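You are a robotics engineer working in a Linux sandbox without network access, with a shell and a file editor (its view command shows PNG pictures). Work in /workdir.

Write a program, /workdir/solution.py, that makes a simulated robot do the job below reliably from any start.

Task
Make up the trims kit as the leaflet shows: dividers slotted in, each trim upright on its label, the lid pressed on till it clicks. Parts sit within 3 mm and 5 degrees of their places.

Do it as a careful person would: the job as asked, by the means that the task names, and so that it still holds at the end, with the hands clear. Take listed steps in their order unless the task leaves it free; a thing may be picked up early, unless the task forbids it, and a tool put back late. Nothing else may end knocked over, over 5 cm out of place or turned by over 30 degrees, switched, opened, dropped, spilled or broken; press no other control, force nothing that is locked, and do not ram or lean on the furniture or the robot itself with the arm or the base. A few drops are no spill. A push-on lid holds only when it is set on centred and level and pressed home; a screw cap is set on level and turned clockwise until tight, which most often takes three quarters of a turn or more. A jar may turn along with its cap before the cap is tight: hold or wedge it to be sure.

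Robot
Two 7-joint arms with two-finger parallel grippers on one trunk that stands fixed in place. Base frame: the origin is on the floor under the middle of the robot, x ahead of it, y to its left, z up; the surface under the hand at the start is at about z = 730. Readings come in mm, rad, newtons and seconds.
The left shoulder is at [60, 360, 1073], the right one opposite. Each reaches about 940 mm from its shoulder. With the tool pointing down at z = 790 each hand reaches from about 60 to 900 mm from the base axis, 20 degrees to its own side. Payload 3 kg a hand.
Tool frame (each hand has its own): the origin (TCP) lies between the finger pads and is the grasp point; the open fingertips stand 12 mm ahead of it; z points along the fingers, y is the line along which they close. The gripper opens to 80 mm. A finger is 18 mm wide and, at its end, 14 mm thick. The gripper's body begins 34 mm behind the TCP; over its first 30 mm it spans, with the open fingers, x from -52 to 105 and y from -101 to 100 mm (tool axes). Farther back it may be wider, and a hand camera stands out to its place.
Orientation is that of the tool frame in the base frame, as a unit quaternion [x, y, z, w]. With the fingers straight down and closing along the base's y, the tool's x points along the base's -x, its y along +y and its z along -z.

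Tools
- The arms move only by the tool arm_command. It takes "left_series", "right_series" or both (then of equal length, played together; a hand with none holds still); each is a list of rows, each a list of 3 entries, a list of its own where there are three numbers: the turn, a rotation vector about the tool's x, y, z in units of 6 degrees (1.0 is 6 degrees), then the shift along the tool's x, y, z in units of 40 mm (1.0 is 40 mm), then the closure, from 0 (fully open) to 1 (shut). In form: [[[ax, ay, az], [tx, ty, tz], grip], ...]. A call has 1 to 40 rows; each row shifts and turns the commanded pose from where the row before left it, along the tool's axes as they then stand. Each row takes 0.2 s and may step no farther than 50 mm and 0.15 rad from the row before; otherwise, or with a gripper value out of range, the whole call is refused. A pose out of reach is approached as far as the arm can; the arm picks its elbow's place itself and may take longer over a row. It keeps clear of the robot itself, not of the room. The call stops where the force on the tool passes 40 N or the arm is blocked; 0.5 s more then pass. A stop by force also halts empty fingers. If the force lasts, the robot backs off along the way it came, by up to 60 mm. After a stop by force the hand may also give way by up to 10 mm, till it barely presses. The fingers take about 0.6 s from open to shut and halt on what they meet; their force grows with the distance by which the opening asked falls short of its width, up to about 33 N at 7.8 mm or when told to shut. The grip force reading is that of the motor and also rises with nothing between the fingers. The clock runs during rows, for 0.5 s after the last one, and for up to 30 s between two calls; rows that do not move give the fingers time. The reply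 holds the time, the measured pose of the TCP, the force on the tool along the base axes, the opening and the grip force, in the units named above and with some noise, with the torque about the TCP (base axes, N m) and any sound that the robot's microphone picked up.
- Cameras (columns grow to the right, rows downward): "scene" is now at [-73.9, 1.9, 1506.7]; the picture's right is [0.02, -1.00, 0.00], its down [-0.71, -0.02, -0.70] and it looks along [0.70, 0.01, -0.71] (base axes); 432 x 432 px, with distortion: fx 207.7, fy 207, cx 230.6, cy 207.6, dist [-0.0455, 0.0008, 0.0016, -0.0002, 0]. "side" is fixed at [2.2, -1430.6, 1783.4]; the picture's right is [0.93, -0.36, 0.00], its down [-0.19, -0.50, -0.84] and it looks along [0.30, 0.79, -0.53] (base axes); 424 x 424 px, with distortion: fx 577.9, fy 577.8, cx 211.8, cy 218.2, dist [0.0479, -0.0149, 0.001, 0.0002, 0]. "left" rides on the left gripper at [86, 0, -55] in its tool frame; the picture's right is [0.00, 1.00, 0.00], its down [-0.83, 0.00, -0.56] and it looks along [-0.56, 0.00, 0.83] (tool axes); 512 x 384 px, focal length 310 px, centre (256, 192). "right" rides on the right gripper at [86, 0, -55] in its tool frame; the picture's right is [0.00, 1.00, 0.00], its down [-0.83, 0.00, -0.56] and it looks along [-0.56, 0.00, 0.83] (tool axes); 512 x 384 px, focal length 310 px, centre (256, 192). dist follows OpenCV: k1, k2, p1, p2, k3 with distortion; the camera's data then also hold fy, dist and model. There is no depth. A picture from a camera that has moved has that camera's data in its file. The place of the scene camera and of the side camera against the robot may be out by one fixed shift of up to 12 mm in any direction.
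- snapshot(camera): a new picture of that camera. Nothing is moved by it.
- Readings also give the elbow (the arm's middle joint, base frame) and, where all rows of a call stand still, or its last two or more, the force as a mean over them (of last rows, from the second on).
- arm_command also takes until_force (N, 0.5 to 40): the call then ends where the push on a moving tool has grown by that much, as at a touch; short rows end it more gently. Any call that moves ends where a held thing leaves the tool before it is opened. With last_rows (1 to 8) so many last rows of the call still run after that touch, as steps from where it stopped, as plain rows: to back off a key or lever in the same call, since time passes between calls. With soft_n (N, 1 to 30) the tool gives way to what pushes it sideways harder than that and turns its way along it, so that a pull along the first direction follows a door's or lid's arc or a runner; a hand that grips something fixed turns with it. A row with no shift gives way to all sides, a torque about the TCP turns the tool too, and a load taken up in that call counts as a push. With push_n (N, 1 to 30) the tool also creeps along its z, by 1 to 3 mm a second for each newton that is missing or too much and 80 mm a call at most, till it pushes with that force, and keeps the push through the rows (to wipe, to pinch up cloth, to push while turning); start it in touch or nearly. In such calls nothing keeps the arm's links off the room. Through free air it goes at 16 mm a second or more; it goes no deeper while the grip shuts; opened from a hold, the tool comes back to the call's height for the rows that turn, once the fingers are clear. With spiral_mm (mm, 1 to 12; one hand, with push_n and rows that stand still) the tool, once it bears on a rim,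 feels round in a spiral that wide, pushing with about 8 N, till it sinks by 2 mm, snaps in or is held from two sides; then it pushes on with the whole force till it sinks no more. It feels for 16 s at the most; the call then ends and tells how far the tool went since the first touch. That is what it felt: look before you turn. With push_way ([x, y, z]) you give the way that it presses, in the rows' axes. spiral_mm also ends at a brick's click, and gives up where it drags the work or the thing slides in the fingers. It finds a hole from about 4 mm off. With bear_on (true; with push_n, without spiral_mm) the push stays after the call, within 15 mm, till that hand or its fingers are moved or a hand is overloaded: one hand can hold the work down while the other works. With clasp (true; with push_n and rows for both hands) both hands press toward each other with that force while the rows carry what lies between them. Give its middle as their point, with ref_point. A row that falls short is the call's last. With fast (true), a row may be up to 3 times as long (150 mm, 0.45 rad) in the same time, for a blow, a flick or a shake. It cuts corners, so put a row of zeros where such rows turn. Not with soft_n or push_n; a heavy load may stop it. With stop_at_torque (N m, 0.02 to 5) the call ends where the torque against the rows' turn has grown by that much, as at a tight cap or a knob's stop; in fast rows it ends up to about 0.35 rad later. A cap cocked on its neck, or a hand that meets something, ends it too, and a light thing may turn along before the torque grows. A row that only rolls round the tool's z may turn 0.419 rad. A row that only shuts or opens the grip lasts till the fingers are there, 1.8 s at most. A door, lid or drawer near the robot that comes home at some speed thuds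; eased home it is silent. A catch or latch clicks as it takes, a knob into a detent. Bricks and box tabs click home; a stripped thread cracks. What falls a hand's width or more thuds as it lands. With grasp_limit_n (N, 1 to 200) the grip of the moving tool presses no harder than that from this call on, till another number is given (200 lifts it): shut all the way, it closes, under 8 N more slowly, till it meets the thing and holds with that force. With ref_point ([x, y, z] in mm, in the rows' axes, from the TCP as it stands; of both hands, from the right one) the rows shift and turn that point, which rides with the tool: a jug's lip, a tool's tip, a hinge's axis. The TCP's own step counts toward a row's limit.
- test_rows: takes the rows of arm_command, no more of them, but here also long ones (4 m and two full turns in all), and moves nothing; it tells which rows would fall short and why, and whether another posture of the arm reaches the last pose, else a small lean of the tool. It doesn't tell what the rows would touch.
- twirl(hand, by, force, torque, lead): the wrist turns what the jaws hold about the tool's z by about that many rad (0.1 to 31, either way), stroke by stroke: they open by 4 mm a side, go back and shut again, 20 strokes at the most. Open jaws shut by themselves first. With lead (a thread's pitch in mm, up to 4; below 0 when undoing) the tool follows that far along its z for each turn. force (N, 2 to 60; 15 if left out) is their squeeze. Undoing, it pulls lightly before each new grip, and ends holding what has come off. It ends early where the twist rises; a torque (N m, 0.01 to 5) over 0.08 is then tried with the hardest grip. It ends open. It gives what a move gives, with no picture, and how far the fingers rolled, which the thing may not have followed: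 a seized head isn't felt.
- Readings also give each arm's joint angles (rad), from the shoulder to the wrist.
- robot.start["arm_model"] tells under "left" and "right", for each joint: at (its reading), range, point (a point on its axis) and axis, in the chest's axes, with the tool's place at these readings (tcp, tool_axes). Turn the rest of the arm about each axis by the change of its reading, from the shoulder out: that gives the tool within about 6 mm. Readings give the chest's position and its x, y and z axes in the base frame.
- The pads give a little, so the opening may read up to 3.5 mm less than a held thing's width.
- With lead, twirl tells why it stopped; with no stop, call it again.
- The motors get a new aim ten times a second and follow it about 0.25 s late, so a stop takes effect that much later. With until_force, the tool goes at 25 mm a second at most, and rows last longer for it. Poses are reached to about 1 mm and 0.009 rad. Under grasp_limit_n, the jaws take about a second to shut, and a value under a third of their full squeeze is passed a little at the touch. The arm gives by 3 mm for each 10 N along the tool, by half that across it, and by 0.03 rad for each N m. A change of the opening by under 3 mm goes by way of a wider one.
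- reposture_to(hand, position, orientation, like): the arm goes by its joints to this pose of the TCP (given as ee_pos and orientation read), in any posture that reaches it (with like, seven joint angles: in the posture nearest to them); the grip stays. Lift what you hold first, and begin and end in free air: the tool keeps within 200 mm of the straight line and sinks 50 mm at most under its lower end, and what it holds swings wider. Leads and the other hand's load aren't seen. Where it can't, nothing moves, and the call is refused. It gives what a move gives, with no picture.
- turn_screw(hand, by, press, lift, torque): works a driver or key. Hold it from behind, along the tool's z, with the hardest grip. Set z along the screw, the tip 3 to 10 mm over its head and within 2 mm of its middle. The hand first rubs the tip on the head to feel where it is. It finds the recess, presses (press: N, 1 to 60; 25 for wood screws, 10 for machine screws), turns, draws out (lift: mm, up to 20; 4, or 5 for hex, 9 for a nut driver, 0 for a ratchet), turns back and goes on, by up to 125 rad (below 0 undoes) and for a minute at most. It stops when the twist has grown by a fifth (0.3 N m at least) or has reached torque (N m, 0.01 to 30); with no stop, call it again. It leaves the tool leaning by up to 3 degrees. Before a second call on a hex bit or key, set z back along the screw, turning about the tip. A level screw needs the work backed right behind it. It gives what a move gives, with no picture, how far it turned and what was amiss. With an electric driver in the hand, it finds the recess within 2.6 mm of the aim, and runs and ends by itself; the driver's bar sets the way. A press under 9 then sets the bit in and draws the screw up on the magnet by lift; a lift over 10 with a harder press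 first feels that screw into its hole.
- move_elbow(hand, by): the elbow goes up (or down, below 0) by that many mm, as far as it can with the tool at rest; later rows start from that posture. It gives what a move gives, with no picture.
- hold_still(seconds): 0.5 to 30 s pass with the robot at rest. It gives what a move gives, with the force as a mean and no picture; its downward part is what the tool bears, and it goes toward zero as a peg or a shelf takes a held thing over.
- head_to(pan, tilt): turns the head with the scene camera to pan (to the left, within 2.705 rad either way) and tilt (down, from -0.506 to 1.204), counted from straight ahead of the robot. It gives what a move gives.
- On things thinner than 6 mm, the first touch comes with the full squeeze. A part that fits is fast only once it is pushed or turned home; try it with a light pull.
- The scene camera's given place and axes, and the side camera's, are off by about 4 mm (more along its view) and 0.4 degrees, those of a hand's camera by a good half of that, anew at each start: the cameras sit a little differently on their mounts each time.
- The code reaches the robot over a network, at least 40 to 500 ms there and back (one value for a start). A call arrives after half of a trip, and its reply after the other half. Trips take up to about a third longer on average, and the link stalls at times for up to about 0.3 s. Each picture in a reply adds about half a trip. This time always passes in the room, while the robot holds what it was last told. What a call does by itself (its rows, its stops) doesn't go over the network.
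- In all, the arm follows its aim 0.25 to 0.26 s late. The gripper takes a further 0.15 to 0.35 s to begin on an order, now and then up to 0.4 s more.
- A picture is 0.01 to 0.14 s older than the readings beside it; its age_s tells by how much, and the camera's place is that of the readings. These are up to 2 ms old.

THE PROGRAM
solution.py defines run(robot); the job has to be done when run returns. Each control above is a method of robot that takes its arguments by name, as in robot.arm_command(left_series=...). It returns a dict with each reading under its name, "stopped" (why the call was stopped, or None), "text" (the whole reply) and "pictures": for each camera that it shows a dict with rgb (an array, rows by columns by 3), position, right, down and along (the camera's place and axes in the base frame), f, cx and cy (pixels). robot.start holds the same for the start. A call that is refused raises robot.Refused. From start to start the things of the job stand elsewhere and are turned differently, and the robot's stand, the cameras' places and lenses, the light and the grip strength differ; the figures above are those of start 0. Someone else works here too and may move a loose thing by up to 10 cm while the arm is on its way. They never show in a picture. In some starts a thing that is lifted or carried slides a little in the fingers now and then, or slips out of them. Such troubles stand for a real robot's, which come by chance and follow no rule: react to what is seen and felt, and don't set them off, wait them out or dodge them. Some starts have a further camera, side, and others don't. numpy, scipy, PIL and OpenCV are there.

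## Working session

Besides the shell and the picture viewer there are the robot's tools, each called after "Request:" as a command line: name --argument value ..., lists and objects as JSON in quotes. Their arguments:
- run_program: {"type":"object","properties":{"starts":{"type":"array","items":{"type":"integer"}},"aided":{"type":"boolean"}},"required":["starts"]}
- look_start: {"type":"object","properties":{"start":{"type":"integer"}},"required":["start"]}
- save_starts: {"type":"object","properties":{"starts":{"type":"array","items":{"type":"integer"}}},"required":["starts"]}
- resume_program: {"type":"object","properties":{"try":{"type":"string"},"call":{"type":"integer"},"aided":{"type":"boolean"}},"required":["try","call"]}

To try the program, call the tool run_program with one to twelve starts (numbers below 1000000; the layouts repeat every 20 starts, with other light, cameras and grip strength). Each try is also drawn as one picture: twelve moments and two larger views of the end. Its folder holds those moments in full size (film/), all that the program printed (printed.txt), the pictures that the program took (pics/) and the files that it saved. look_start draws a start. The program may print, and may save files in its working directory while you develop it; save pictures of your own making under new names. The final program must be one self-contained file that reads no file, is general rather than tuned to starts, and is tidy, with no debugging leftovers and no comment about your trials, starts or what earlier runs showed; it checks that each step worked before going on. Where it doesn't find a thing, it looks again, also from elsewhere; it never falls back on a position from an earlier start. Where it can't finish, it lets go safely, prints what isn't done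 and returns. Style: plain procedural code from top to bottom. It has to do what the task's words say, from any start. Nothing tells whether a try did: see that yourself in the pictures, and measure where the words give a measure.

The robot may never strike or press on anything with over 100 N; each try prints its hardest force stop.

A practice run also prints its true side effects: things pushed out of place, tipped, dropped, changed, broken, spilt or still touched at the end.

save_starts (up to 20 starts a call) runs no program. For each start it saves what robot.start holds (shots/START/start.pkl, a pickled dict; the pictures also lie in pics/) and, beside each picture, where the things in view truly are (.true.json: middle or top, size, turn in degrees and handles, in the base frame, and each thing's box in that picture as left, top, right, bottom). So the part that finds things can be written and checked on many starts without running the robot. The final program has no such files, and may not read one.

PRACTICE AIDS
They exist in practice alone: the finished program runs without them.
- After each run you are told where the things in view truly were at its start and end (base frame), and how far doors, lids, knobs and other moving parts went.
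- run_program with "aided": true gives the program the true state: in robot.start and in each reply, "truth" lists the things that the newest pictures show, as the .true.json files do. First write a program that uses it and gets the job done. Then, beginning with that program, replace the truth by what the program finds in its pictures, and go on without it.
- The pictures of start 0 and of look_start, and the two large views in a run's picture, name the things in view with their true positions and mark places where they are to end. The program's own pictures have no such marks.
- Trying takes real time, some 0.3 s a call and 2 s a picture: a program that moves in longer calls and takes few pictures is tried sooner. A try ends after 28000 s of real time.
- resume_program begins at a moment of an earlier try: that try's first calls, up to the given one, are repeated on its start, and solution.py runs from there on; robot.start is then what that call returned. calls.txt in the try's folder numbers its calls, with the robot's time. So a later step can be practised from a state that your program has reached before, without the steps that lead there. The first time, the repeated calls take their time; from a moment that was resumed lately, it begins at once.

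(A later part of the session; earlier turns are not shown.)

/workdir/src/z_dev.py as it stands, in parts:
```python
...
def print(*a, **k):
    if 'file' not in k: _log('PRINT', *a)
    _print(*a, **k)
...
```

Request:
run_program --starts '[210,211,212,213,214,215,216,217,218,219]'

```text
start 210: the program ran to its end; ended at 659 s after 358 calls; force stops 0; side effects: none; picture: runs/054_start210/film.png
truly, at the start (base frame, mm): trims case middle [531.0, 1.0, 756.0], turned -19.0 degrees; long divider middle [558.0, -305.0, 758.0], turned -90.0 degrees; short divider middle [591.0, -245.0, 758.0], turned -90.0 degrees; short divider middle [621.0, -365.0, 758.0], turned -90.0 degrees; short divider middle [651.0, -245.0, 758.0], turned -90.0 degrees; small white spool middle [580.0, 512.0, 749.0], turned -173.0 degrees; small red spool middle [779.0, 395.0, 757.0], turned -101.0 degrees; small blue spool middle [785.0, 327.0, 757.0], turned -16.0 degrees; needle tube middle [471.0, 402.0, 749.0], turned 39.0 degrees; elastic roll middle [749.0, 267.0, 753.0], turned 113.0 degrees; size label roll middle [715.0, -87.0, 745.0], turned 164.0 degrees; orange button pot middle [417.0, 235.0, 748.0], turned 89.0 degrees; press stud tin middle [592.0, 239.0, 752.0], turned -122.0 degrees; trims case lid middle [794.0, -429.0, 749.0], turned -107.0 degrees; small pink spool middle [578.0, 359.0, 757.0], turned -90.0 degrees; purple button pot middle [653.0, 427.0, 756.0], turned -90.0 degrees
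truly, at the end (base frame, mm): trims case middle [523.0, 2.0, 756.0], turned -19.0 degrees; long divider middle [524.0, 2.0, 756.0], turned 161.0 degrees; short divider middle [466.0, 22.0, 756.0], turned -109.0 degrees; short divider middle [524.0, 2.0, 756.0], turned -109.0 degrees; short divider middle [582.0, -18.0, 756.0], turned -109.0 degrees; small white spool middle [447.0, 63.0, 755.0], turned 159.0 degrees; small red spool middle [506.0, 44.0, 755.0], turned -114.0 degrees; small blue spool middle [563.0, 25.0, 755.0], turned -15.0 degrees; needle tube middle [620.0, 3.0, 755.0], turned 11.0 degrees; elastic roll middle [426.0, 1.0, 751.0], turned 99.0 degrees; size label roll middle [483.0, -21.0, 751.0], turned -135.0 degrees; orange button pot middle [541.0, -39.0, 754.0], turned 90.0 degrees; press stud tin middle [599.0, -60.0, 750.0], turned -120.0 degrees; trims case lid middle [523.0, 2.0, 789.0], turned -19.0 degrees; small pink spool middle [578.0, 359.0, 757.0], turned -90.0 degrees; purple button pot middle [653.0, 427.0, 756.0], turned -90.0 degrees
the long divider caught on the case; trying again
The kit is made up and the lid has clicked on.

start 211: the program ran to its end; ended at 787 s after 402 calls; force stops 0; side effects: none; picture: runs/054_start211/film.png
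truly, at the start (base frame, mm): trims case middle [489.0, -190.0, 756.0], turned -22.0 degrees; long divider middle [558.0, -505.0, 758.0], turned -90.0 degrees; short divider middle [591.0, -445.0, 758.0], turned -90.0 degrees; short divider middle [621.0, -565.0, 758.0], turned -90.0 degrees; short divider middle [651.0, -445.0, 758.0], turned -90.0 degrees; small white spool middle [517.0, 306.0, 749.0], turned 8.0 degrees; small red spool middle [620.0, 304.0, 749.0], turned -118.0 degrees; small blue spool middle [470.0, 40.0, 749.0], turned 118.0 degrees; needle tube middle [612.0, 99.0, 757.0], turned 32.0 degrees; elastic roll middle [814.0, 180.0, 753.0], turned -78.0 degrees; size label roll middle [463.0, -37.0, 745.0], turned 102.0 degrees; orange button pot middle [779.0, -155.0, 748.0], turned -12.0 degrees; press stud tin middle [780.0, 49.0, 752.0], turned -85.0 degrees; trims case lid middle [751.0, -505.0, 752.0], turned -90.0 degrees; small pink spool middle [578.0, 159.0, 757.0], turned -90.0 degrees; purple button pot middle [653.0, 227.0, 756.0], turned -90.0 degrees
truly, at the end (base frame, mm): trims case middle [487.0, -192.0, 756.0], turned -22.0 degrees; long divider middle [487.0, -192.0, 756.0], turned -22.0 degrees; short divider middle [431.0, -169.0, 756.0], turned -112.0 degrees; short divider middle [487.0, -192.0, 756.0], turned -113.0 degrees; short divider middle [544.0, -215.0, 756.0], turned -113.0 degrees; small white spool middle [415.0, -126.0, 755.0], turned 7.0 degrees; small red spool middle [471.0, -150.0, 755.0], turned -136.0 degrees; small blue spool middle [529.0, -173.0, 755.0], turned 45.0 degrees; needle tube middle [584.0, -196.0, 755.0], turned -25.0 degrees; elastic roll middle [390.0, -188.0, 751.0], turned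 -95.0 degrees; size label roll middle [446.0, -211.0, 751.0], turned 43.0 degrees; orange button pot middle [503.0, -234.0, 754.0], turned -25.0 degrees; press stud tin middle [559.0, -259.0, 750.0], turned -156.0 degrees; trims case lid middle [487.0, -192.0, 789.0], turned -22.0 degrees; trims kit parts board middle [683.0, -505.0, 740.0], turned -90.0 degrees; purple button pot middle [653.0, 227.0, 756.0], turned -90.0 degrees
The kit is made up and the lid has clicked on.

start 212: the program ran to its end; ended at 864 s after 491 calls; force stops 0; side effects: none; picture: runs/054_start212/film.png
truly, at the start (base frame, mm): trims case middle [714.0, -157.0, 756.0], turned 79.0 degrees; long divider middle [608.0, -455.0, 758.0], turned -90.0 degrees; short divider middle [641.0, -395.0, 758.0], turned -90.0 degrees; short divider middle [671.0, -515.0, 758.0], turned -90.0 degrees; short divider middle [701.0, -395.0, 758.0], turned -90.0 degrees; small white spool middle [468.0, 194.0, 749.0], turned 76.0 degrees; small red spool middle [519.0, 82.0, 749.0], turned -18.0 degrees; small blue spool middle [705.0, 122.0, 757.0], turned -46.0 degrees; needle tube middle [594.0, -45.0, 749.0], turned -177.0 degrees; elastic roll middle [840.0, -4.0, 745.0], turned -83.0 degrees; size label roll middle [459.0, 53.0, 745.0], turned -141.0 degrees; orange button pot middle [570.0, 356.0, 748.0], turned 4.0 degrees; press stud tin middle [863.0, 208.0, 752.0], turned 128.0 degrees; trims case lid middle [801.0, -455.0, 752.0], turned -90.0 degrees; small pink spool middle [628.0, 209.0, 757.0], turned -90.0 degrees; purple button pot middle [703.0, 277.0, 756.0], turned -90.0 degrees
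truly, at the end (base frame, mm): trims case middle [712.0, -159.0, 756.0], turned 79.0 degrees; long divider middle [711.0, -159.0, 756.0], turned -101.0 degrees; short divider middle [700.0, -219.0, 756.0], turned -11.0 degrees; short divider middle [711.0, -159.0, 756.0], turned -11.0 degrees; short divider middle [723.0, -99.0, 756.0], turned -11.0 degrees; small white spool middle [662.0, -244.0, 755.0], turned 26.0 degrees; small red spool middle [672.0, -183.0, 755.0], turned -54.0 degrees; small blue spool middle [684.0, -124.0, 755.0], turned -66.0 degrees; needle tube middle [696.0, -63.0, 755.0], turned 148.0 degrees; elastic roll middle [728.0, -256.0, 751.0], turned -124.0 degrees; size label roll middle [739.0, -196.0, 751.0], turned 169.0 degrees; orange button pot middle [750.0, -135.0, 754.0], turned -24.0 degrees; press stud tin middle [761.0, -76.0, 750.0], turned 110.0 degrees; trims case lid middle [712.0, -159.0, 789.0], turned -101.0 degrees; trims kit parts board middle [733.0, -455.0, 740.0], turned -90.0 degrees; purple button pot middle [703.0, 277.0, 756.0], turned -90.0 degrees
the press stud tin slipped out of the fingers; trying again
the orange button pot slipped out of the fingers; trying again
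The kit is made up and the lid has clicked on.

start 213: the program ran to its end; ended at 658 s after 404 calls; force stops 1, the hardest at 40 N; side effects: none; picture: runs/054_start213/film.png
truly, at the start (base frame, mm): trims case middle [658.0, 11.0, 756.0], turned -38.0 degrees; long divider middle [558.0, -305.0, 758.0], turned -90.0 degrees; short divider middle [591.0, -245.0, 758.0], turned -90.0 degrees; short divider middle [621.0, -365.0, 758.0], turned -90.0 degrees; short divider middle [651.0, -245.0, 758.0], turned -90.0 degrees; small white spool middle [724.0, 148.0, 744.0], turned -14.0 degrees; small red spool middle [643.0, 565.0, 749.0], turned -135.0 degrees; small blue spool middle [365.0, 233.0, 749.0], turned 165.0 degrees; needle tube middle [696.0, 309.0, 757.0], turned -73.0 degrees; elastic roll middle [739.0, 426.0, 753.0], turned -167.0 degrees; size label roll middle [472.0, 132.0, 745.0], turned -20.0 degrees; orange button pot middle [483.0, 192.0, 748.0], turned -82.0 degrees; press stud tin middle [451.0, 289.0, 744.0], turned -167.0 degrees; trims case lid middle [814.0, -371.0, 750.0], turned -159.0 degrees; small pink spool middle [578.0, 359.0, 757.0], turned -90.0 degrees; purple button pot middle [653.0, 427.0, 756.0], turned -90.0 degrees
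truly, at the end (base frame, mm): trims case middle [654.0, 8.0, 756.0], turned -38.0 degrees; long divider middle [655.0, 8.0, 756.0], turned -38.0 degrees; short divider middle [607.0, 46.0, 756.0], turned -128.0 degrees; short divider middle [655.0, 8.0, 756.0], turned -128.0 degrees; short divider middle [702.0, -30.0, 756.0], turned -128.0 degrees; small white spool middle [602.0, 91.0, 755.0], turned 88.0 degrees; small red spool middle [651.0, 53.0, 755.0], turned 178.0 degrees; small blue spool middle [698.0, 16.0, 755.0], turned 162.0 degrees; needle tube middle [749.0, -21.0, 755.0], turned -106.0 degrees; elastic roll middle [561.0, 39.0, 751.0], turned 160.0 degrees; size label roll middle [610.0, -1.0, 751.0], turned -23.0 degrees; orange button pot middle [657.0, -38.0, 754.0], turned -85.0 degrees; press stud tin middle [705.0, -75.0, 750.0], turned 177.0 degrees; trims case lid middle [654.0, 8.0, 789.0], turned -38.0 degrees; small pink spool middle [578.0, 359.0, 757.0], turned -90.0 degrees; purple button pot middle [653.0, 427.0, 756.0], turned -90.0 degrees
stopped in row 1 (left hand): the force on the tool passed its limit at 40 N (the readings are from after the stop); the commanded pose is now the measured one; trying again
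The kit is made up and the lid has clicked on.

start 214: the program ran to its end; ended at 752 s after 414 calls; force stops 0; side effects: none; picture: runs/054_start214/film.png
truly, at the start (base frame, mm): trims case middle [724.0, 82.0, 756.0], turned 37.0 degrees; long divider middle [612.0, -295.0, 758.0], turned -91.0 degrees; short divider middle [646.0, -235.0, 758.0], turned -91.0 degrees; short divider middle [675.0, -356.0, 758.0], turned -91.0 degrees; short divider middle [706.0, -236.0, 758.0], turned -91.0 degrees; small white spool middle [877.0, 304.0, 757.0], turned 137.0 degrees; small red spool middle [521.0, 204.0, 749.0], turned -125.0 degrees; small blue spool middle [807.0, 362.0, 757.0], turned -56.0 degrees; needle tube middle [590.0, 572.0, 749.0], turned -3.0 degrees; elastic roll middle [453.0, 258.0, 745.0], turned -11.0 degrees; size label roll middle [497.0, 33.0, 745.0], turned -41.0 degrees; orange button pot middle [398.0, 298.0, 748.0], turned 91.0 degrees; press stud tin middle [716.0, 312.0, 752.0], turned -14.0 degrees; trims case lid middle [805.0, -297.0, 752.0], turned -91.0 degrees; small pink spool middle [628.0, 409.0, 757.0], turned -90.0 degrees; trims kit parts board middle [733.0, 375.0, 734.0], turned -90.0 degrees
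truly, at the end (base frame, mm): trims case middle [643.0, 14.0, 756.0], turned 38.0 degrees; long divider middle [643.0, 14.0, 756.0], turned -142.0 degrees; short divider middle [595.0, -24.0, 756.0], turned -52.0 degrees; short divider middle [642.0, 14.0, 756.0], turned -52.0 degrees; short divider middle [690.0, 52.0, 756.0], turned -52.0 degrees; small white spool middle [551.0, -16.0, 755.0], turned 92.0 degrees; small red spool middle [597.0, 22.0, 755.0], turned -151.0 degrees; small blue spool middle [647.0, 60.0, 755.0], turned -113.0 degrees; needle tube middle [695.0, 97.0, 755.0], turned -90.0 degrees; elastic roll middle [592.0, -70.0, 751.0], turned -54.0 degrees; size label roll middle [640.0, -32.0, 751.0], turned -84.0 degrees; orange button pot middle [688.0, 6.0, 754.0], turned 48.0 degrees; press stud tin middle [737.0, 43.0, 750.0], turned -56.0 degrees; trims case lid middle [643.0, 14.0, 789.0], turned -141.0 degrees; small pink spool middle [628.0, 409.0, 757.0], turned -90.0 degrees; blue jersey middle [491.0, -740.0, 752.0]
the long divider caught on the case; trying again
the long divider caught on the case; trying again
The kit is made up and the lid has clicked on.

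start 215: the program ran to its end; ended at 765 s after 369 calls; force stops 0; side effects: none; picture: runs/054_start215/film.png
truly, at the start (base frame, mm): trims case middle [458.0, -80.0, 756.0], turned 22.0 degrees; long divider middle [558.0, -355.0, 758.0], turned -90.0 degrees; short divider middle [591.0, -295.0, 758.0], turned -90.0 degrees; short divider middle [621.0, -415.0, 758.0], turned -90.0 degrees; short divider middle [651.0, -295.0, 758.0], turned -90.0 degrees; small white spool middle [471.0, 232.0, 749.0], turned 25.0 degrees; small red spool middle [565.0, 223.0, 757.0], turned 145.0 degrees; small blue spool middle [795.0, -19.0, 749.0], turned 134.0 degrees; needle tube middle [666.0, -122.0, 749.0], turned 95.0 degrees; elastic roll middle [519.0, 152.0, 745.0], turned 97.0 degrees; size label roll middle [785.0, 75.0, 745.0], turned -62.0 degrees; orange button pot middle [773.0, -81.0, 748.0], turned -18.0 degrees; press stud tin middle [726.0, -173.0, 744.0], turned -2.0 degrees; trims case lid middle [775.0, -413.0, 752.0], turned 100.0 degrees; small pink spool middle [578.0, 309.0, 757.0], turned -90.0 degrees; purple button pot middle [653.0, 377.0, 756.0], turned -90.0 degrees
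truly, at the end (base frame, mm): trims case middle [457.0, -84.0, 756.0], turned 22.0 degrees; long divider middle [456.0, -84.0, 756.0], turned -158.0 degrees; short divider middle [400.0, -107.0, 756.0], turned -68.0 degrees; short divider middle [457.0, -84.0, 756.0], turned -68.0 degrees; short divider middle [514.0, -61.0, 756.0], turned -68.0 degrees; small white spool middle [359.0, -87.0, 755.0], turned -17.0 degrees; small red spool middle [417.0, -64.0, 755.0], turned 85.0 degrees; small blue spool middle [473.0, -42.0, 755.0], turned 75.0 degrees; needle tube middle [530.0, -20.0, 755.0], turned 81.0 degrees; elastic roll middle [383.0, -151.0, 751.0], turned 54.0 degrees; size label roll middle [441.0, -127.0, 751.0], turned -150.0 degrees; orange button pot middle [498.0, -103.0, 754.0], turned -1.0 degrees; press stud tin middle [555.0, -81.0, 750.0], turned 0.0 degrees; trims case lid middle [457.0, -84.0, 789.0], turned 22.0 degrees; small pink spool middle [578.0, 309.0, 757.0], turned -90.0 degrees; purple button pot middle [653.0, 377.0, 756.0], turned -90.0 degrees
The kit is made up and the lid has clicked on.

start 216: the program ran to its end; ended at 628 s after 369 calls; force stops 0; side effects: none; picture: runs/054_start216/film.png
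truly, at the start (base frame, mm): trims case middle [486.0, -6.0, 756.0], turned 160.0 degrees; long divider middle [558.0, -305.0, 758.0], turned -90.0 degrees; short divider middle [591.0, -245.0, 758.0], turned -90.0 degrees; short divider middle [621.0, -365.0, 758.0], turned -90.0 degrees; short divider middle [651.0, -245.0, 758.0], turned -90.0 degrees; small white spool middle [428.0, 496.0, 749.0], turned -86.0 degrees; small red spool middle [663.0, 236.0, 757.0], turned 111.0 degrees; small blue spool middle [466.0, 303.0, 749.0], turned -22.0 degrees; needle tube middle [804.0, 379.0, 757.0], turned -123.0 degrees; elastic roll middle [444.0, 203.0, 745.0], turned -68.0 degrees; size label roll middle [835.0, 275.0, 751.0], turned -107.0 degrees; orange button pot middle [724.0, 210.0, 756.0], turned 179.0 degrees; press stud tin middle [744.0, -65.0, 744.0], turned 58.0 degrees; trims case lid middle [751.0, -305.0, 752.0], turned -90.0 degrees; small pink spool middle [578.0, 359.0, 757.0], turned -90.0 degrees; trims kit parts board middle [683.0, -305.0, 740.0], turned -90.0 degrees
truly, at the end (base frame, mm): trims case middle [483.0, -10.0, 756.0], turned 160.0 degrees; long divider middle [483.0, -11.0, 756.0], turned -20.0 degrees; short divider middle [540.0, -31.0, 756.0], turned -110.0 degrees; short divider middle [483.0, -11.0, 756.0], turned -110.0 degrees; short divider middle [426.0, 10.0, 756.0], turned -110.0 degrees; small white spool middle [557.0, -73.0, 755.0], turned -115.0 degrees; small red spool middle [501.0, -53.0, 755.0], turned 108.0 degrees; small blue spool middle [444.0, -31.0, 755.0], turned -20.0 degrees; needle tube middle [387.0, -9.0, 755.0], turned -153.0 degrees; elastic roll middle [581.0, -10.0, 751.0], turned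 -68.0 degrees; size label roll middle [523.0, 11.0, 751.0], turned -77.0 degrees; orange button pot middle [467.0, 30.0, 754.0], turned 165.0 degrees; press stud tin middle [408.0, 53.0, 750.0], turned 118.0 degrees; trims case lid middle [483.0, -10.0, 789.0], turned -20.0 degrees; small pink spool middle [578.0, 359.0, 757.0], turned -90.0 degrees; purple button pot middle [653.0, 427.0, 756.0], turned -90.0 degrees
The kit is made up and the lid has clicked on.

start 217: the program ran to its end; ended at 623 s after 369 calls; force stops 0; side effects: none; picture: runs/054_start217/film.png
truly, at the start (base frame, mm): trims case middle [636.0, -81.0, 756.0], turned -91.0 degrees; long divider middle [558.0, -405.0, 758.0], turned -90.0 degrees; short divider middle [591.0, -345.0, 758.0], turned -90.0 degrees; short divider middle [621.0, -465.0, 758.0], turned -90.0 degrees; short divider middle [651.0, -345.0, 758.0], turned -90.0 degrees; small white spool middle [501.0, 57.0, 749.0], turned -127.0 degrees; small red spool middle [464.0, 283.0, 749.0], turned -121.0 degrees; small blue spool middle [767.0, 313.0, 757.0], turned -157.0 degrees; needle tube middle [792.0, -10.0, 749.0], turned -26.0 degrees; elastic roll middle [477.0, 171.0, 745.0], turned -72.0 degrees; size label roll middle [431.0, 110.0, 745.0], turned -69.0 degrees; orange button pot middle [754.0, 116.0, 756.0], turned 112.0 degrees; press stud tin middle [793.0, 207.0, 752.0], turned 163.0 degrees; trims case lid middle [800.0, -472.0, 750.0], turned 79.0 degrees; small pink spool middle [570.0, 289.0, 757.0], turned -93.0 degrees; trims kit parts board middle [673.0, 250.0, 734.0], turned -93.0 degrees
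truly, at the end (base frame, mm): trims case middle [630.0, -82.0, 756.0], turned -90.0 degrees; long divider middle [630.0, -82.0, 756.0], turned -90.0 degrees; short divider middle [631.0, -21.0, 756.0], turned 0.0 degrees; short divider middle [630.0, -82.0, 756.0], turned 0.0 degrees; short divider middle [630.0, -143.0, 756.0], turned 180.0 degrees; small white spool middle [663.0, 10.0, 755.0], turned -103.0 degrees; small red spool middle [664.0, -52.0, 755.0], turned -113.0 degrees; small blue spool middle [662.0, -113.0, 755.0], turned -163.0 degrees; needle tube middle [662.0, -175.0, 755.0], turned -80.0 degrees; elastic roll middle [597.0, 10.0, 751.0], turned -63.0 degrees; size label roll middle [596.0, -50.0, 751.0], turned -30.0 degrees; orange button pot middle [596.0, -112.0, 754.0], turned 57.0 degrees; press stud tin middle [596.0, -174.0, 750.0], turned 93.0 degrees; trims case lid middle [630.0, -82.0, 789.0], turned 90.0 degrees; small pink spool middle [570.0, 289.0, 757.0], turned -93.0 degrees; purple button pot middle [648.0, 353.0, 756.0], turned -93.0 degrees
The kit is made up and the lid has clicked on.

start 218: the program ran to its end; ended at 776 s after 446 calls; force stops 0; side effects: none; picture: runs/054_start218/film.png
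truly, at the start (base frame, mm): trims case middle [691.0, 41.0, 756.0], turned -90.0 degrees; long divider middle [608.0, -255.0, 758.0], turned -90.0 degrees; short divider middle [641.0, -195.0, 758.0], turned -90.0 degrees; short divider middle [671.0, -315.0, 758.0], turned -90.0 degrees; short divider middle [701.0, -195.0, 758.0], turned -90.0 degrees; small white spool middle [843.0, 399.0, 757.0], turned -129.0 degrees; small red spool middle [600.0, 352.0, 757.0], turned -6.0 degrees; small blue spool middle [518.0, 297.0, 749.0], turned 33.0 degrees; needle tube middle [616.0, 202.0, 749.0], turned -126.0 degrees; elastic roll middle [687.0, 248.0, 753.0], turned 113.0 degrees; size label roll middle [816.0, 82.0, 745.0], turned -145.0 degrees; orange button pot middle [805.0, 462.0, 756.0], turned 72.0 degrees; press stud tin middle [575.0, -13.0, 744.0], turned -54.0 degrees; trims case lid middle [856.0, -304.0, 752.0], turned -171.0 degrees; small pink spool middle [628.0, 409.0, 757.0], turned -90.0 degrees; trims kit parts board middle [733.0, 375.0, 734.0], turned -90.0 degrees
truly, at the end (base frame, mm): trims case middle [665.0, 25.0, 756.0], turned -84.0 degrees; long divider middle [665.0, 26.0, 756.0], turned -84.0 degrees; short divider middle [659.0, 86.0, 756.0], turned 6.0 degrees; short divider middle [665.0, 25.0, 756.0], turned -174.0 degrees; short divider middle [671.0, -36.0, 756.0], turned -174.0 degrees; small white spool middle [689.0, 121.0, 755.0], turned -128.0 degrees; small red spool middle [694.0, 59.0, 755.0], turned 8.0 degrees; small blue spool middle [701.0, -2.0, 755.0], turned 48.0 degrees; needle tube middle [708.0, -62.0, 755.0], turned -111.0 degrees; elastic roll middle [621.0, 112.0, 751.0], turned 113.0 degrees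; size label roll middle [628.0, 52.0, 751.0], turned -85.0 degrees; orange button pot middle [635.0, -9.0, 754.0], turned 72.0 degrees; press stud tin middle [641.0, -70.0, 750.0], turned -99.0 degrees; trims case lid middle [665.0, 25.0, 789.0], turned -84.0 degrees; blue jersey middle [491.0, -740.0, 752.0]; small pink spool middle [628.0, 409.0, 757.0], turned -90.0 degrees
the short divider slipped out of the fingers; trying again
The kit is made up and the lid has clicked on.

start 219: the program ran to its end; ended at 1023 s after 585 calls; force stops 0; side effects: none; picture: runs/054_start219/film.png
truly, at the start (base frame, mm): trims case middle [751.0, -152.0, 756.0], turned -117.0 degrees; long divider middle [608.0, -455.0, 758.0], turned -90.0 degrees; short divider middle [641.0, -395.0, 758.0], turned -90.0 degrees; short divider middle [671.0, -515.0, 758.0], turned -90.0 degrees; short divider middle [701.0, -395.0, 758.0], turned -90.0 degrees; small white spool middle [797.0, 283.0, 757.0], turned 87.0 degrees; small red spool middle [809.0, -2.0, 744.0], turned 10.0 degrees; small blue spool middle [848.0, 156.0, 757.0], turned 35.0 degrees; needle tube middle [524.0, 108.0, 749.0], turned -113.0 degrees; elastic roll middle [847.0, 277.0, 753.0], turned 113.0 degrees; size label roll middle [485.0, 167.0, 745.0], turned -132.0 degrees; orange button pot middle [670.0, 123.0, 756.0], turned 137.0 degrees; press stud tin middle [505.0, 48.0, 744.0], turned 143.0 degrees; trims case lid middle [801.0, -455.0, 752.0], turned -90.0 degrees; small pink spool middle [628.0, 209.0, 757.0], turned -90.0 degrees; purple button pot middle [703.0, 277.0, 756.0], turned -90.0 degrees
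truly, at the end (base frame, mm): trims case middle [629.0, -159.0, 756.0], turned -117.0 degrees; long divider middle [628.0, -158.0, 756.0], turned -117.0 degrees; short divider middle [656.0, -104.0, 756.0], turned -27.0 degrees; short divider middle [629.0, -158.0, 756.0], turned -27.0 degrees; short divider middle [601.0, -213.0, 756.0], turned 153.0 degrees; small white spool middle [699.0, -92.0, 755.0], turned 39.0 degrees; small red spool middle [671.0, -145.0, 755.0], turned 114.0 degrees; small blue spool middle [645.0, -201.0, 755.0], turned -1.0 degrees; needle tube middle [617.0, -255.0, 755.0], turned -178.0 degrees; elastic roll middle [639.0, -61.0, 751.0], turned 112.0 degrees; size label roll middle [612.0, -115.0, 751.0], turned -133.0 degrees; orange button pot middle [585.0, -171.0, 754.0], turned 134.0 degrees; press stud tin middle [557.0, -225.0, 750.0], turned 140.0 degrees; trims case lid middle [629.0, -159.0, 789.0], turned -117.0 degrees; trims kit parts board middle [733.0, -455.0, 740.0], turned -90.0 degrees; purple button pot middle [703.0, 277.0, 756.0], turned -90.0 degrees
the short divider caught on the case; trying again
The kit is made up and the lid has clicked on.
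```

```bash
cd /workdir && cat > dev/measure.py <<'EOF'
import numpy as np, sys
def report(D):
    cells=[(-91.7,33.8),(-30.5,33.8),(30.5,33.8),(91.7,33.8),(-91.7,-33.8),(-30.5,-33.8),(30.5,-33.8),(91.7,-33.8)]
    for k,(c,a,div,tr,lid) in D.items():
        c=np.array(c,float); P=np.array(div+tr+[lid],float)
        want=np.array([(0,0),(-61,0),(0,0),(61,0)]+cells+[(0,0)])
        def err(c,a):
            t=np.radians(a); R=np.array([[np.cos(t),-np.sin(t)],[np.sin(t),np.cos(t)]])
            return np.linalg.norm((P-c)@R-want,axis=1)
        e=err(c,a)
        print(k,'div',np.round(e[:4],1),'trims',np.round(e[4:12],1),'lid',round(e[12],1),'max',round(e.max(),1))
EOF
cat > /tmp/m54.py <<'EOF'
import sys; sys.path.insert(0,'/workdir/dev')
from measure import report
report({
210:((523,2),-19,[(524,2),(466,22),(524,2),(582,-18)],[(447,63),(506,44),(563,25),(620,3),(426,1),(483,-21),(541,-39),(599,-60)],(523,2)),
211:((487,-192),-22,[(487,-192),(431,-169),(487,-192),(544,-215)],[(415,-126),(471,-150),(529,-173),(584,-196),(390,-188),(446,-211),(503,-234),(559,-259)],(487,-192)),
212:((712,-159),79,[(711,-159),(700,-219),(711,-159),(723,-99)],[(662,-244),(672,-183),(684,-124),(696,-63),(728,-256),(739,-196),(750,-135),(761,-76)],(712,-159)),
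213:((654,8),-38,[(655,8),(607,46),(655,8),(702,-30)],[(602,91),(651,53),(698,16),(749,-21),(561,39),(610,-1),(657,-38),(705,-75)],(654,8)),
214:((643,14),38,[(643,14),(595,-24),(642,14),(690,52)],[(551,-16),(597,22),(647,60),(695,97),(592,-70),(640,-32),(688,6),(737,43)],(643,14)),
215:((457,-84),22,[(456,-84),(400,-107),(457,-84),(514,-61)],[(359,-87),(417,-64),(473,-42),(530,-20),(383,-151),(441,-127),(498,-103),(555,-81)],(457,-84)),
216:((483,-10),160,[(483,-11),(540,-31),(483,-11),(426,10)],[(557,-73),(501,-53),(444,-31),(387,-9),(581,-10),(523,11),(467,30),(408,53)],(483,-10)),
217:((630,-82),-90,[(630,-82),(631,-21),(630,-82),(630,-143)],[(663,10),(664,-52),(662,-113),(662,-175),(597,10),(596,-50),(596,-112),(596,-174)],(630,-82)),
218:((665,25),-84,[(665,26),(659,86),(665,25),(671,-36)],[(689,121),(694,59),(701,-2),(708,-62),(621,112),(628,52),(635,-9),(641,-70)],(665,25)),
219:((629,-159),-117,[(628,-158),(656,-104),(629,-158),(601,-213)],[(699,-92),(671,-145),(645,-201),(617,-255),(639,-61),(612,-115),(585,-171),(557,-225)],(629,-159)),
})
EOF
python3 /tmp/m54.py; ls runs/054_start213; grep -n -i -B6 -A4 "limit" runs/054_start213/calls.txt | cut -c1-220 | head -60; head -5 runs/054_start213/calls.txt | cut -c1-200
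```

```text
210 div [1.  0.7 1.  1.3] trims [0.9 0.8 1.  1.3 1.3 1.  0.9 0.4] lid 0.0 max 1.3
211 div [0.  0.6 0.  0.5] trims [0.5 0.9 1.4 1.2 1.2 0.9 0.9 1.4] lid 0.0 max 1.4
212 div [1.  0.4 1.  0.7] trims [1.6 1.1 1.5 0.6 0.6 0.7 1.1 1.8] lid 0.0 max 1.8
213 div [1.  1.2 1.  0.4] trims [0.6 0.5 0.9 2.1 1.2 1.4 0.6 0.5] lid 0.0 max 2.1
214 div [0.  0.4 1.  1.2] trims [1.1 1.2 1.  0.6 1.  0.6 0.2 1.2] lid 0.0 max 1.2
215 div [1.  0.5 0.  0.5] trims [0.3 0.9 0.9 1.8 2.1 0.4 0.9 0.3] lid 0.0 max 2.1
216 div [1.  0.3 1.  0.9] trims [0.6 1.2 1.3 2.2 0.5 0.4 2.5 0.4] lid 0.0 max 2.5
217 div [0. 1. 0. 0.] trims [0.9 0.5 1.9 2.2 0.9 1.5 0.5 0.4] lid 0.0 max 2.2
218 div [1.  0.5 0.  0.5] trims [1.3 1.4 0.8 0.7 1.  0.3 0.4 0.3] lid 0.0 max 1.4
219 div [1.4 0.9 1.  0.5] trims [1.9 2.9 0.6 1.2 1.8 1.7 0.2 0.4] lid 0.0 max 2.9
calls.txt
film
film.png
pics
printed.txt
solution.py
1 3.1 s arm_command
2 3.2 s snapshot
3 3.3 s snapshot
4 6.2 s arm_command
5 6.2 s snapshot
```

View /workdir/runs/054_start213/film.png

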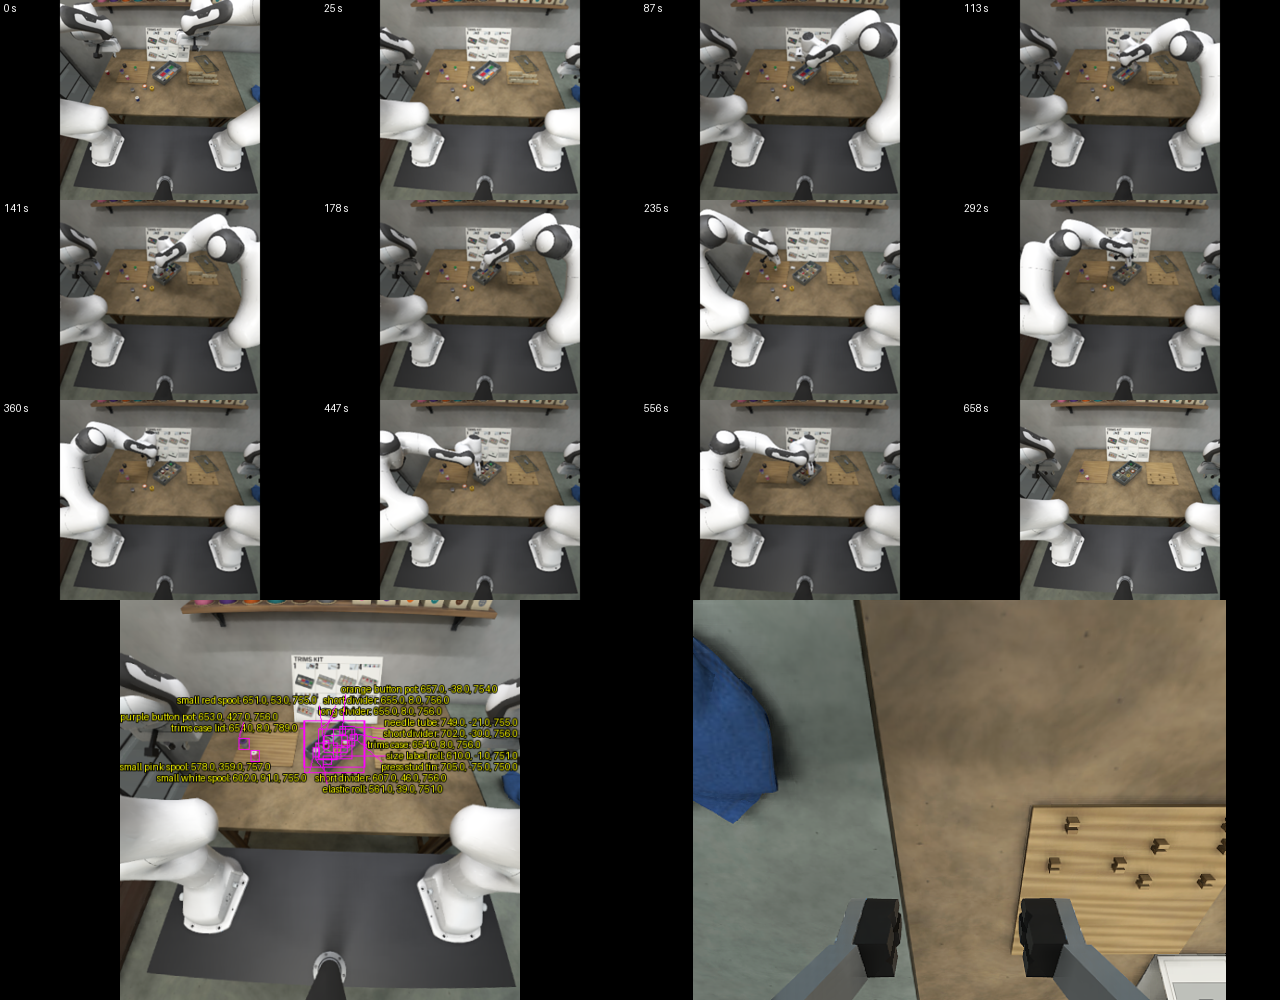

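```bash
cd /workdir && cat runs/054_start213/printed.txt; grep -v -E "arm_command$|snapshot$" runs/054_start213/calls.txt | cut -c1-200 | head -60; ls runs/054_start213/pics | head -20; ls runs/054_start213/pics | wc -l; ls runs/054_start213/film; cat dev/pics.py
```

```text
stopped in row 1 (left hand): the force on the tool passed its limit at 40 N (the readings are from after the stop); the commanded pose is now the measured one; trying again
The kit is made up and the lid has clicked on.
20 25.5 s test_rows
23 29.6 s test_rows
26 33.9 s test_rows
30 44.0 s test_rows
33 48.3 s test_rows
36 52.6 s test_rows
39 86.8 s test_rows
43 92.3 s test_rows
61 121.7 s test_rows
65 126.2 s test_rows
83 156.5 s test_rows
87 161.4 s test_rows
104 191.4 s test_rows
108 195.7 s test_rows
126 232.2 s test_rows
130 240.1 s test_rows
151 269.7 s test_rows
155 277.5 s test_rows
176 307.8 s test_rows
180 314.8 s test_rows
200 344.3 s test_rows
204 348.4 s test_rows
214 360.4 s test_rows
221 372.3 s test_rows
225 377.4 s test_rows
235 389.8 s test_rows
242 405.1 s test_rows
246 412.1 s test_rows
249 418.0 s test_rows
269 447.4 s test_rows
273 454.3 s test_rows
280 463.8 s test_rows
284 470.0 s test_rows
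305 500.2 s test_rows
309 506.4 s test_rows
330 536.3 s test_rows
334 542.1 s test_rows
353 569.4 s test_rows
357 576.0 s test_rows
378 604.3 s test_rows
382 616.1 s reposture_to
383 616.2 s test_rows
387 624.7 s test_rows
000_left.json
000_left.png
000_right.json
000_right.png
000_scene.json
000_scene.png
000_side.json
000_side.png
002_left.json
002_left.png
003_right.json
003_right.png
006_left.json
006_left.png
007_right.json
007_right.png
009_left.json
009_left.png
010_right.json
010_right.png
130
00_0s.png
01_25s.png
02_87s.png
03_113s.png
04_141s.png
05_178s.png
06_235s.png
07_292s.png
08_360s.png
09_447s.png
10_556s.png
11_658s.png
import sys,glob,os,re,json,cv2,numpy as np
run,a,b=sys.argv[1],int(sys.argv[2]),int(sys.argv[3])
T={int(l.split()[0]):l.split()[1] for l in open(f'/workdir/runs/{run}/calls.txt') if l[0].isdigit()}
fs=sorted((int(os.path.basename(f).split('_')[0]),f) for f in glob.glob(f'/workdir/runs/{run}/pics/*.png'))
ims=[]
for n,f in fs:
    if a<=n<=b:
        im=cv2.resize(cv2.imread(f),(340,255),interpolation=cv2.INTER_AREA); j=json.load(open(f[:-3]+'json'))
        cv2.putText(im,'%d t%s %s'%(n,T.get(n),np.round(j['position']).astype(int).tolist()),(3,13),0,0.42,(0,255,255),1); ims.append(im)
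while len(ims)%4: ims.append(ims[0]*0)
cv2.imwrite('/workdir/v/m1.png',np.vstack([np.hstack(ims[i:i+4]) for i in range(0,len(ims),4)]))
```

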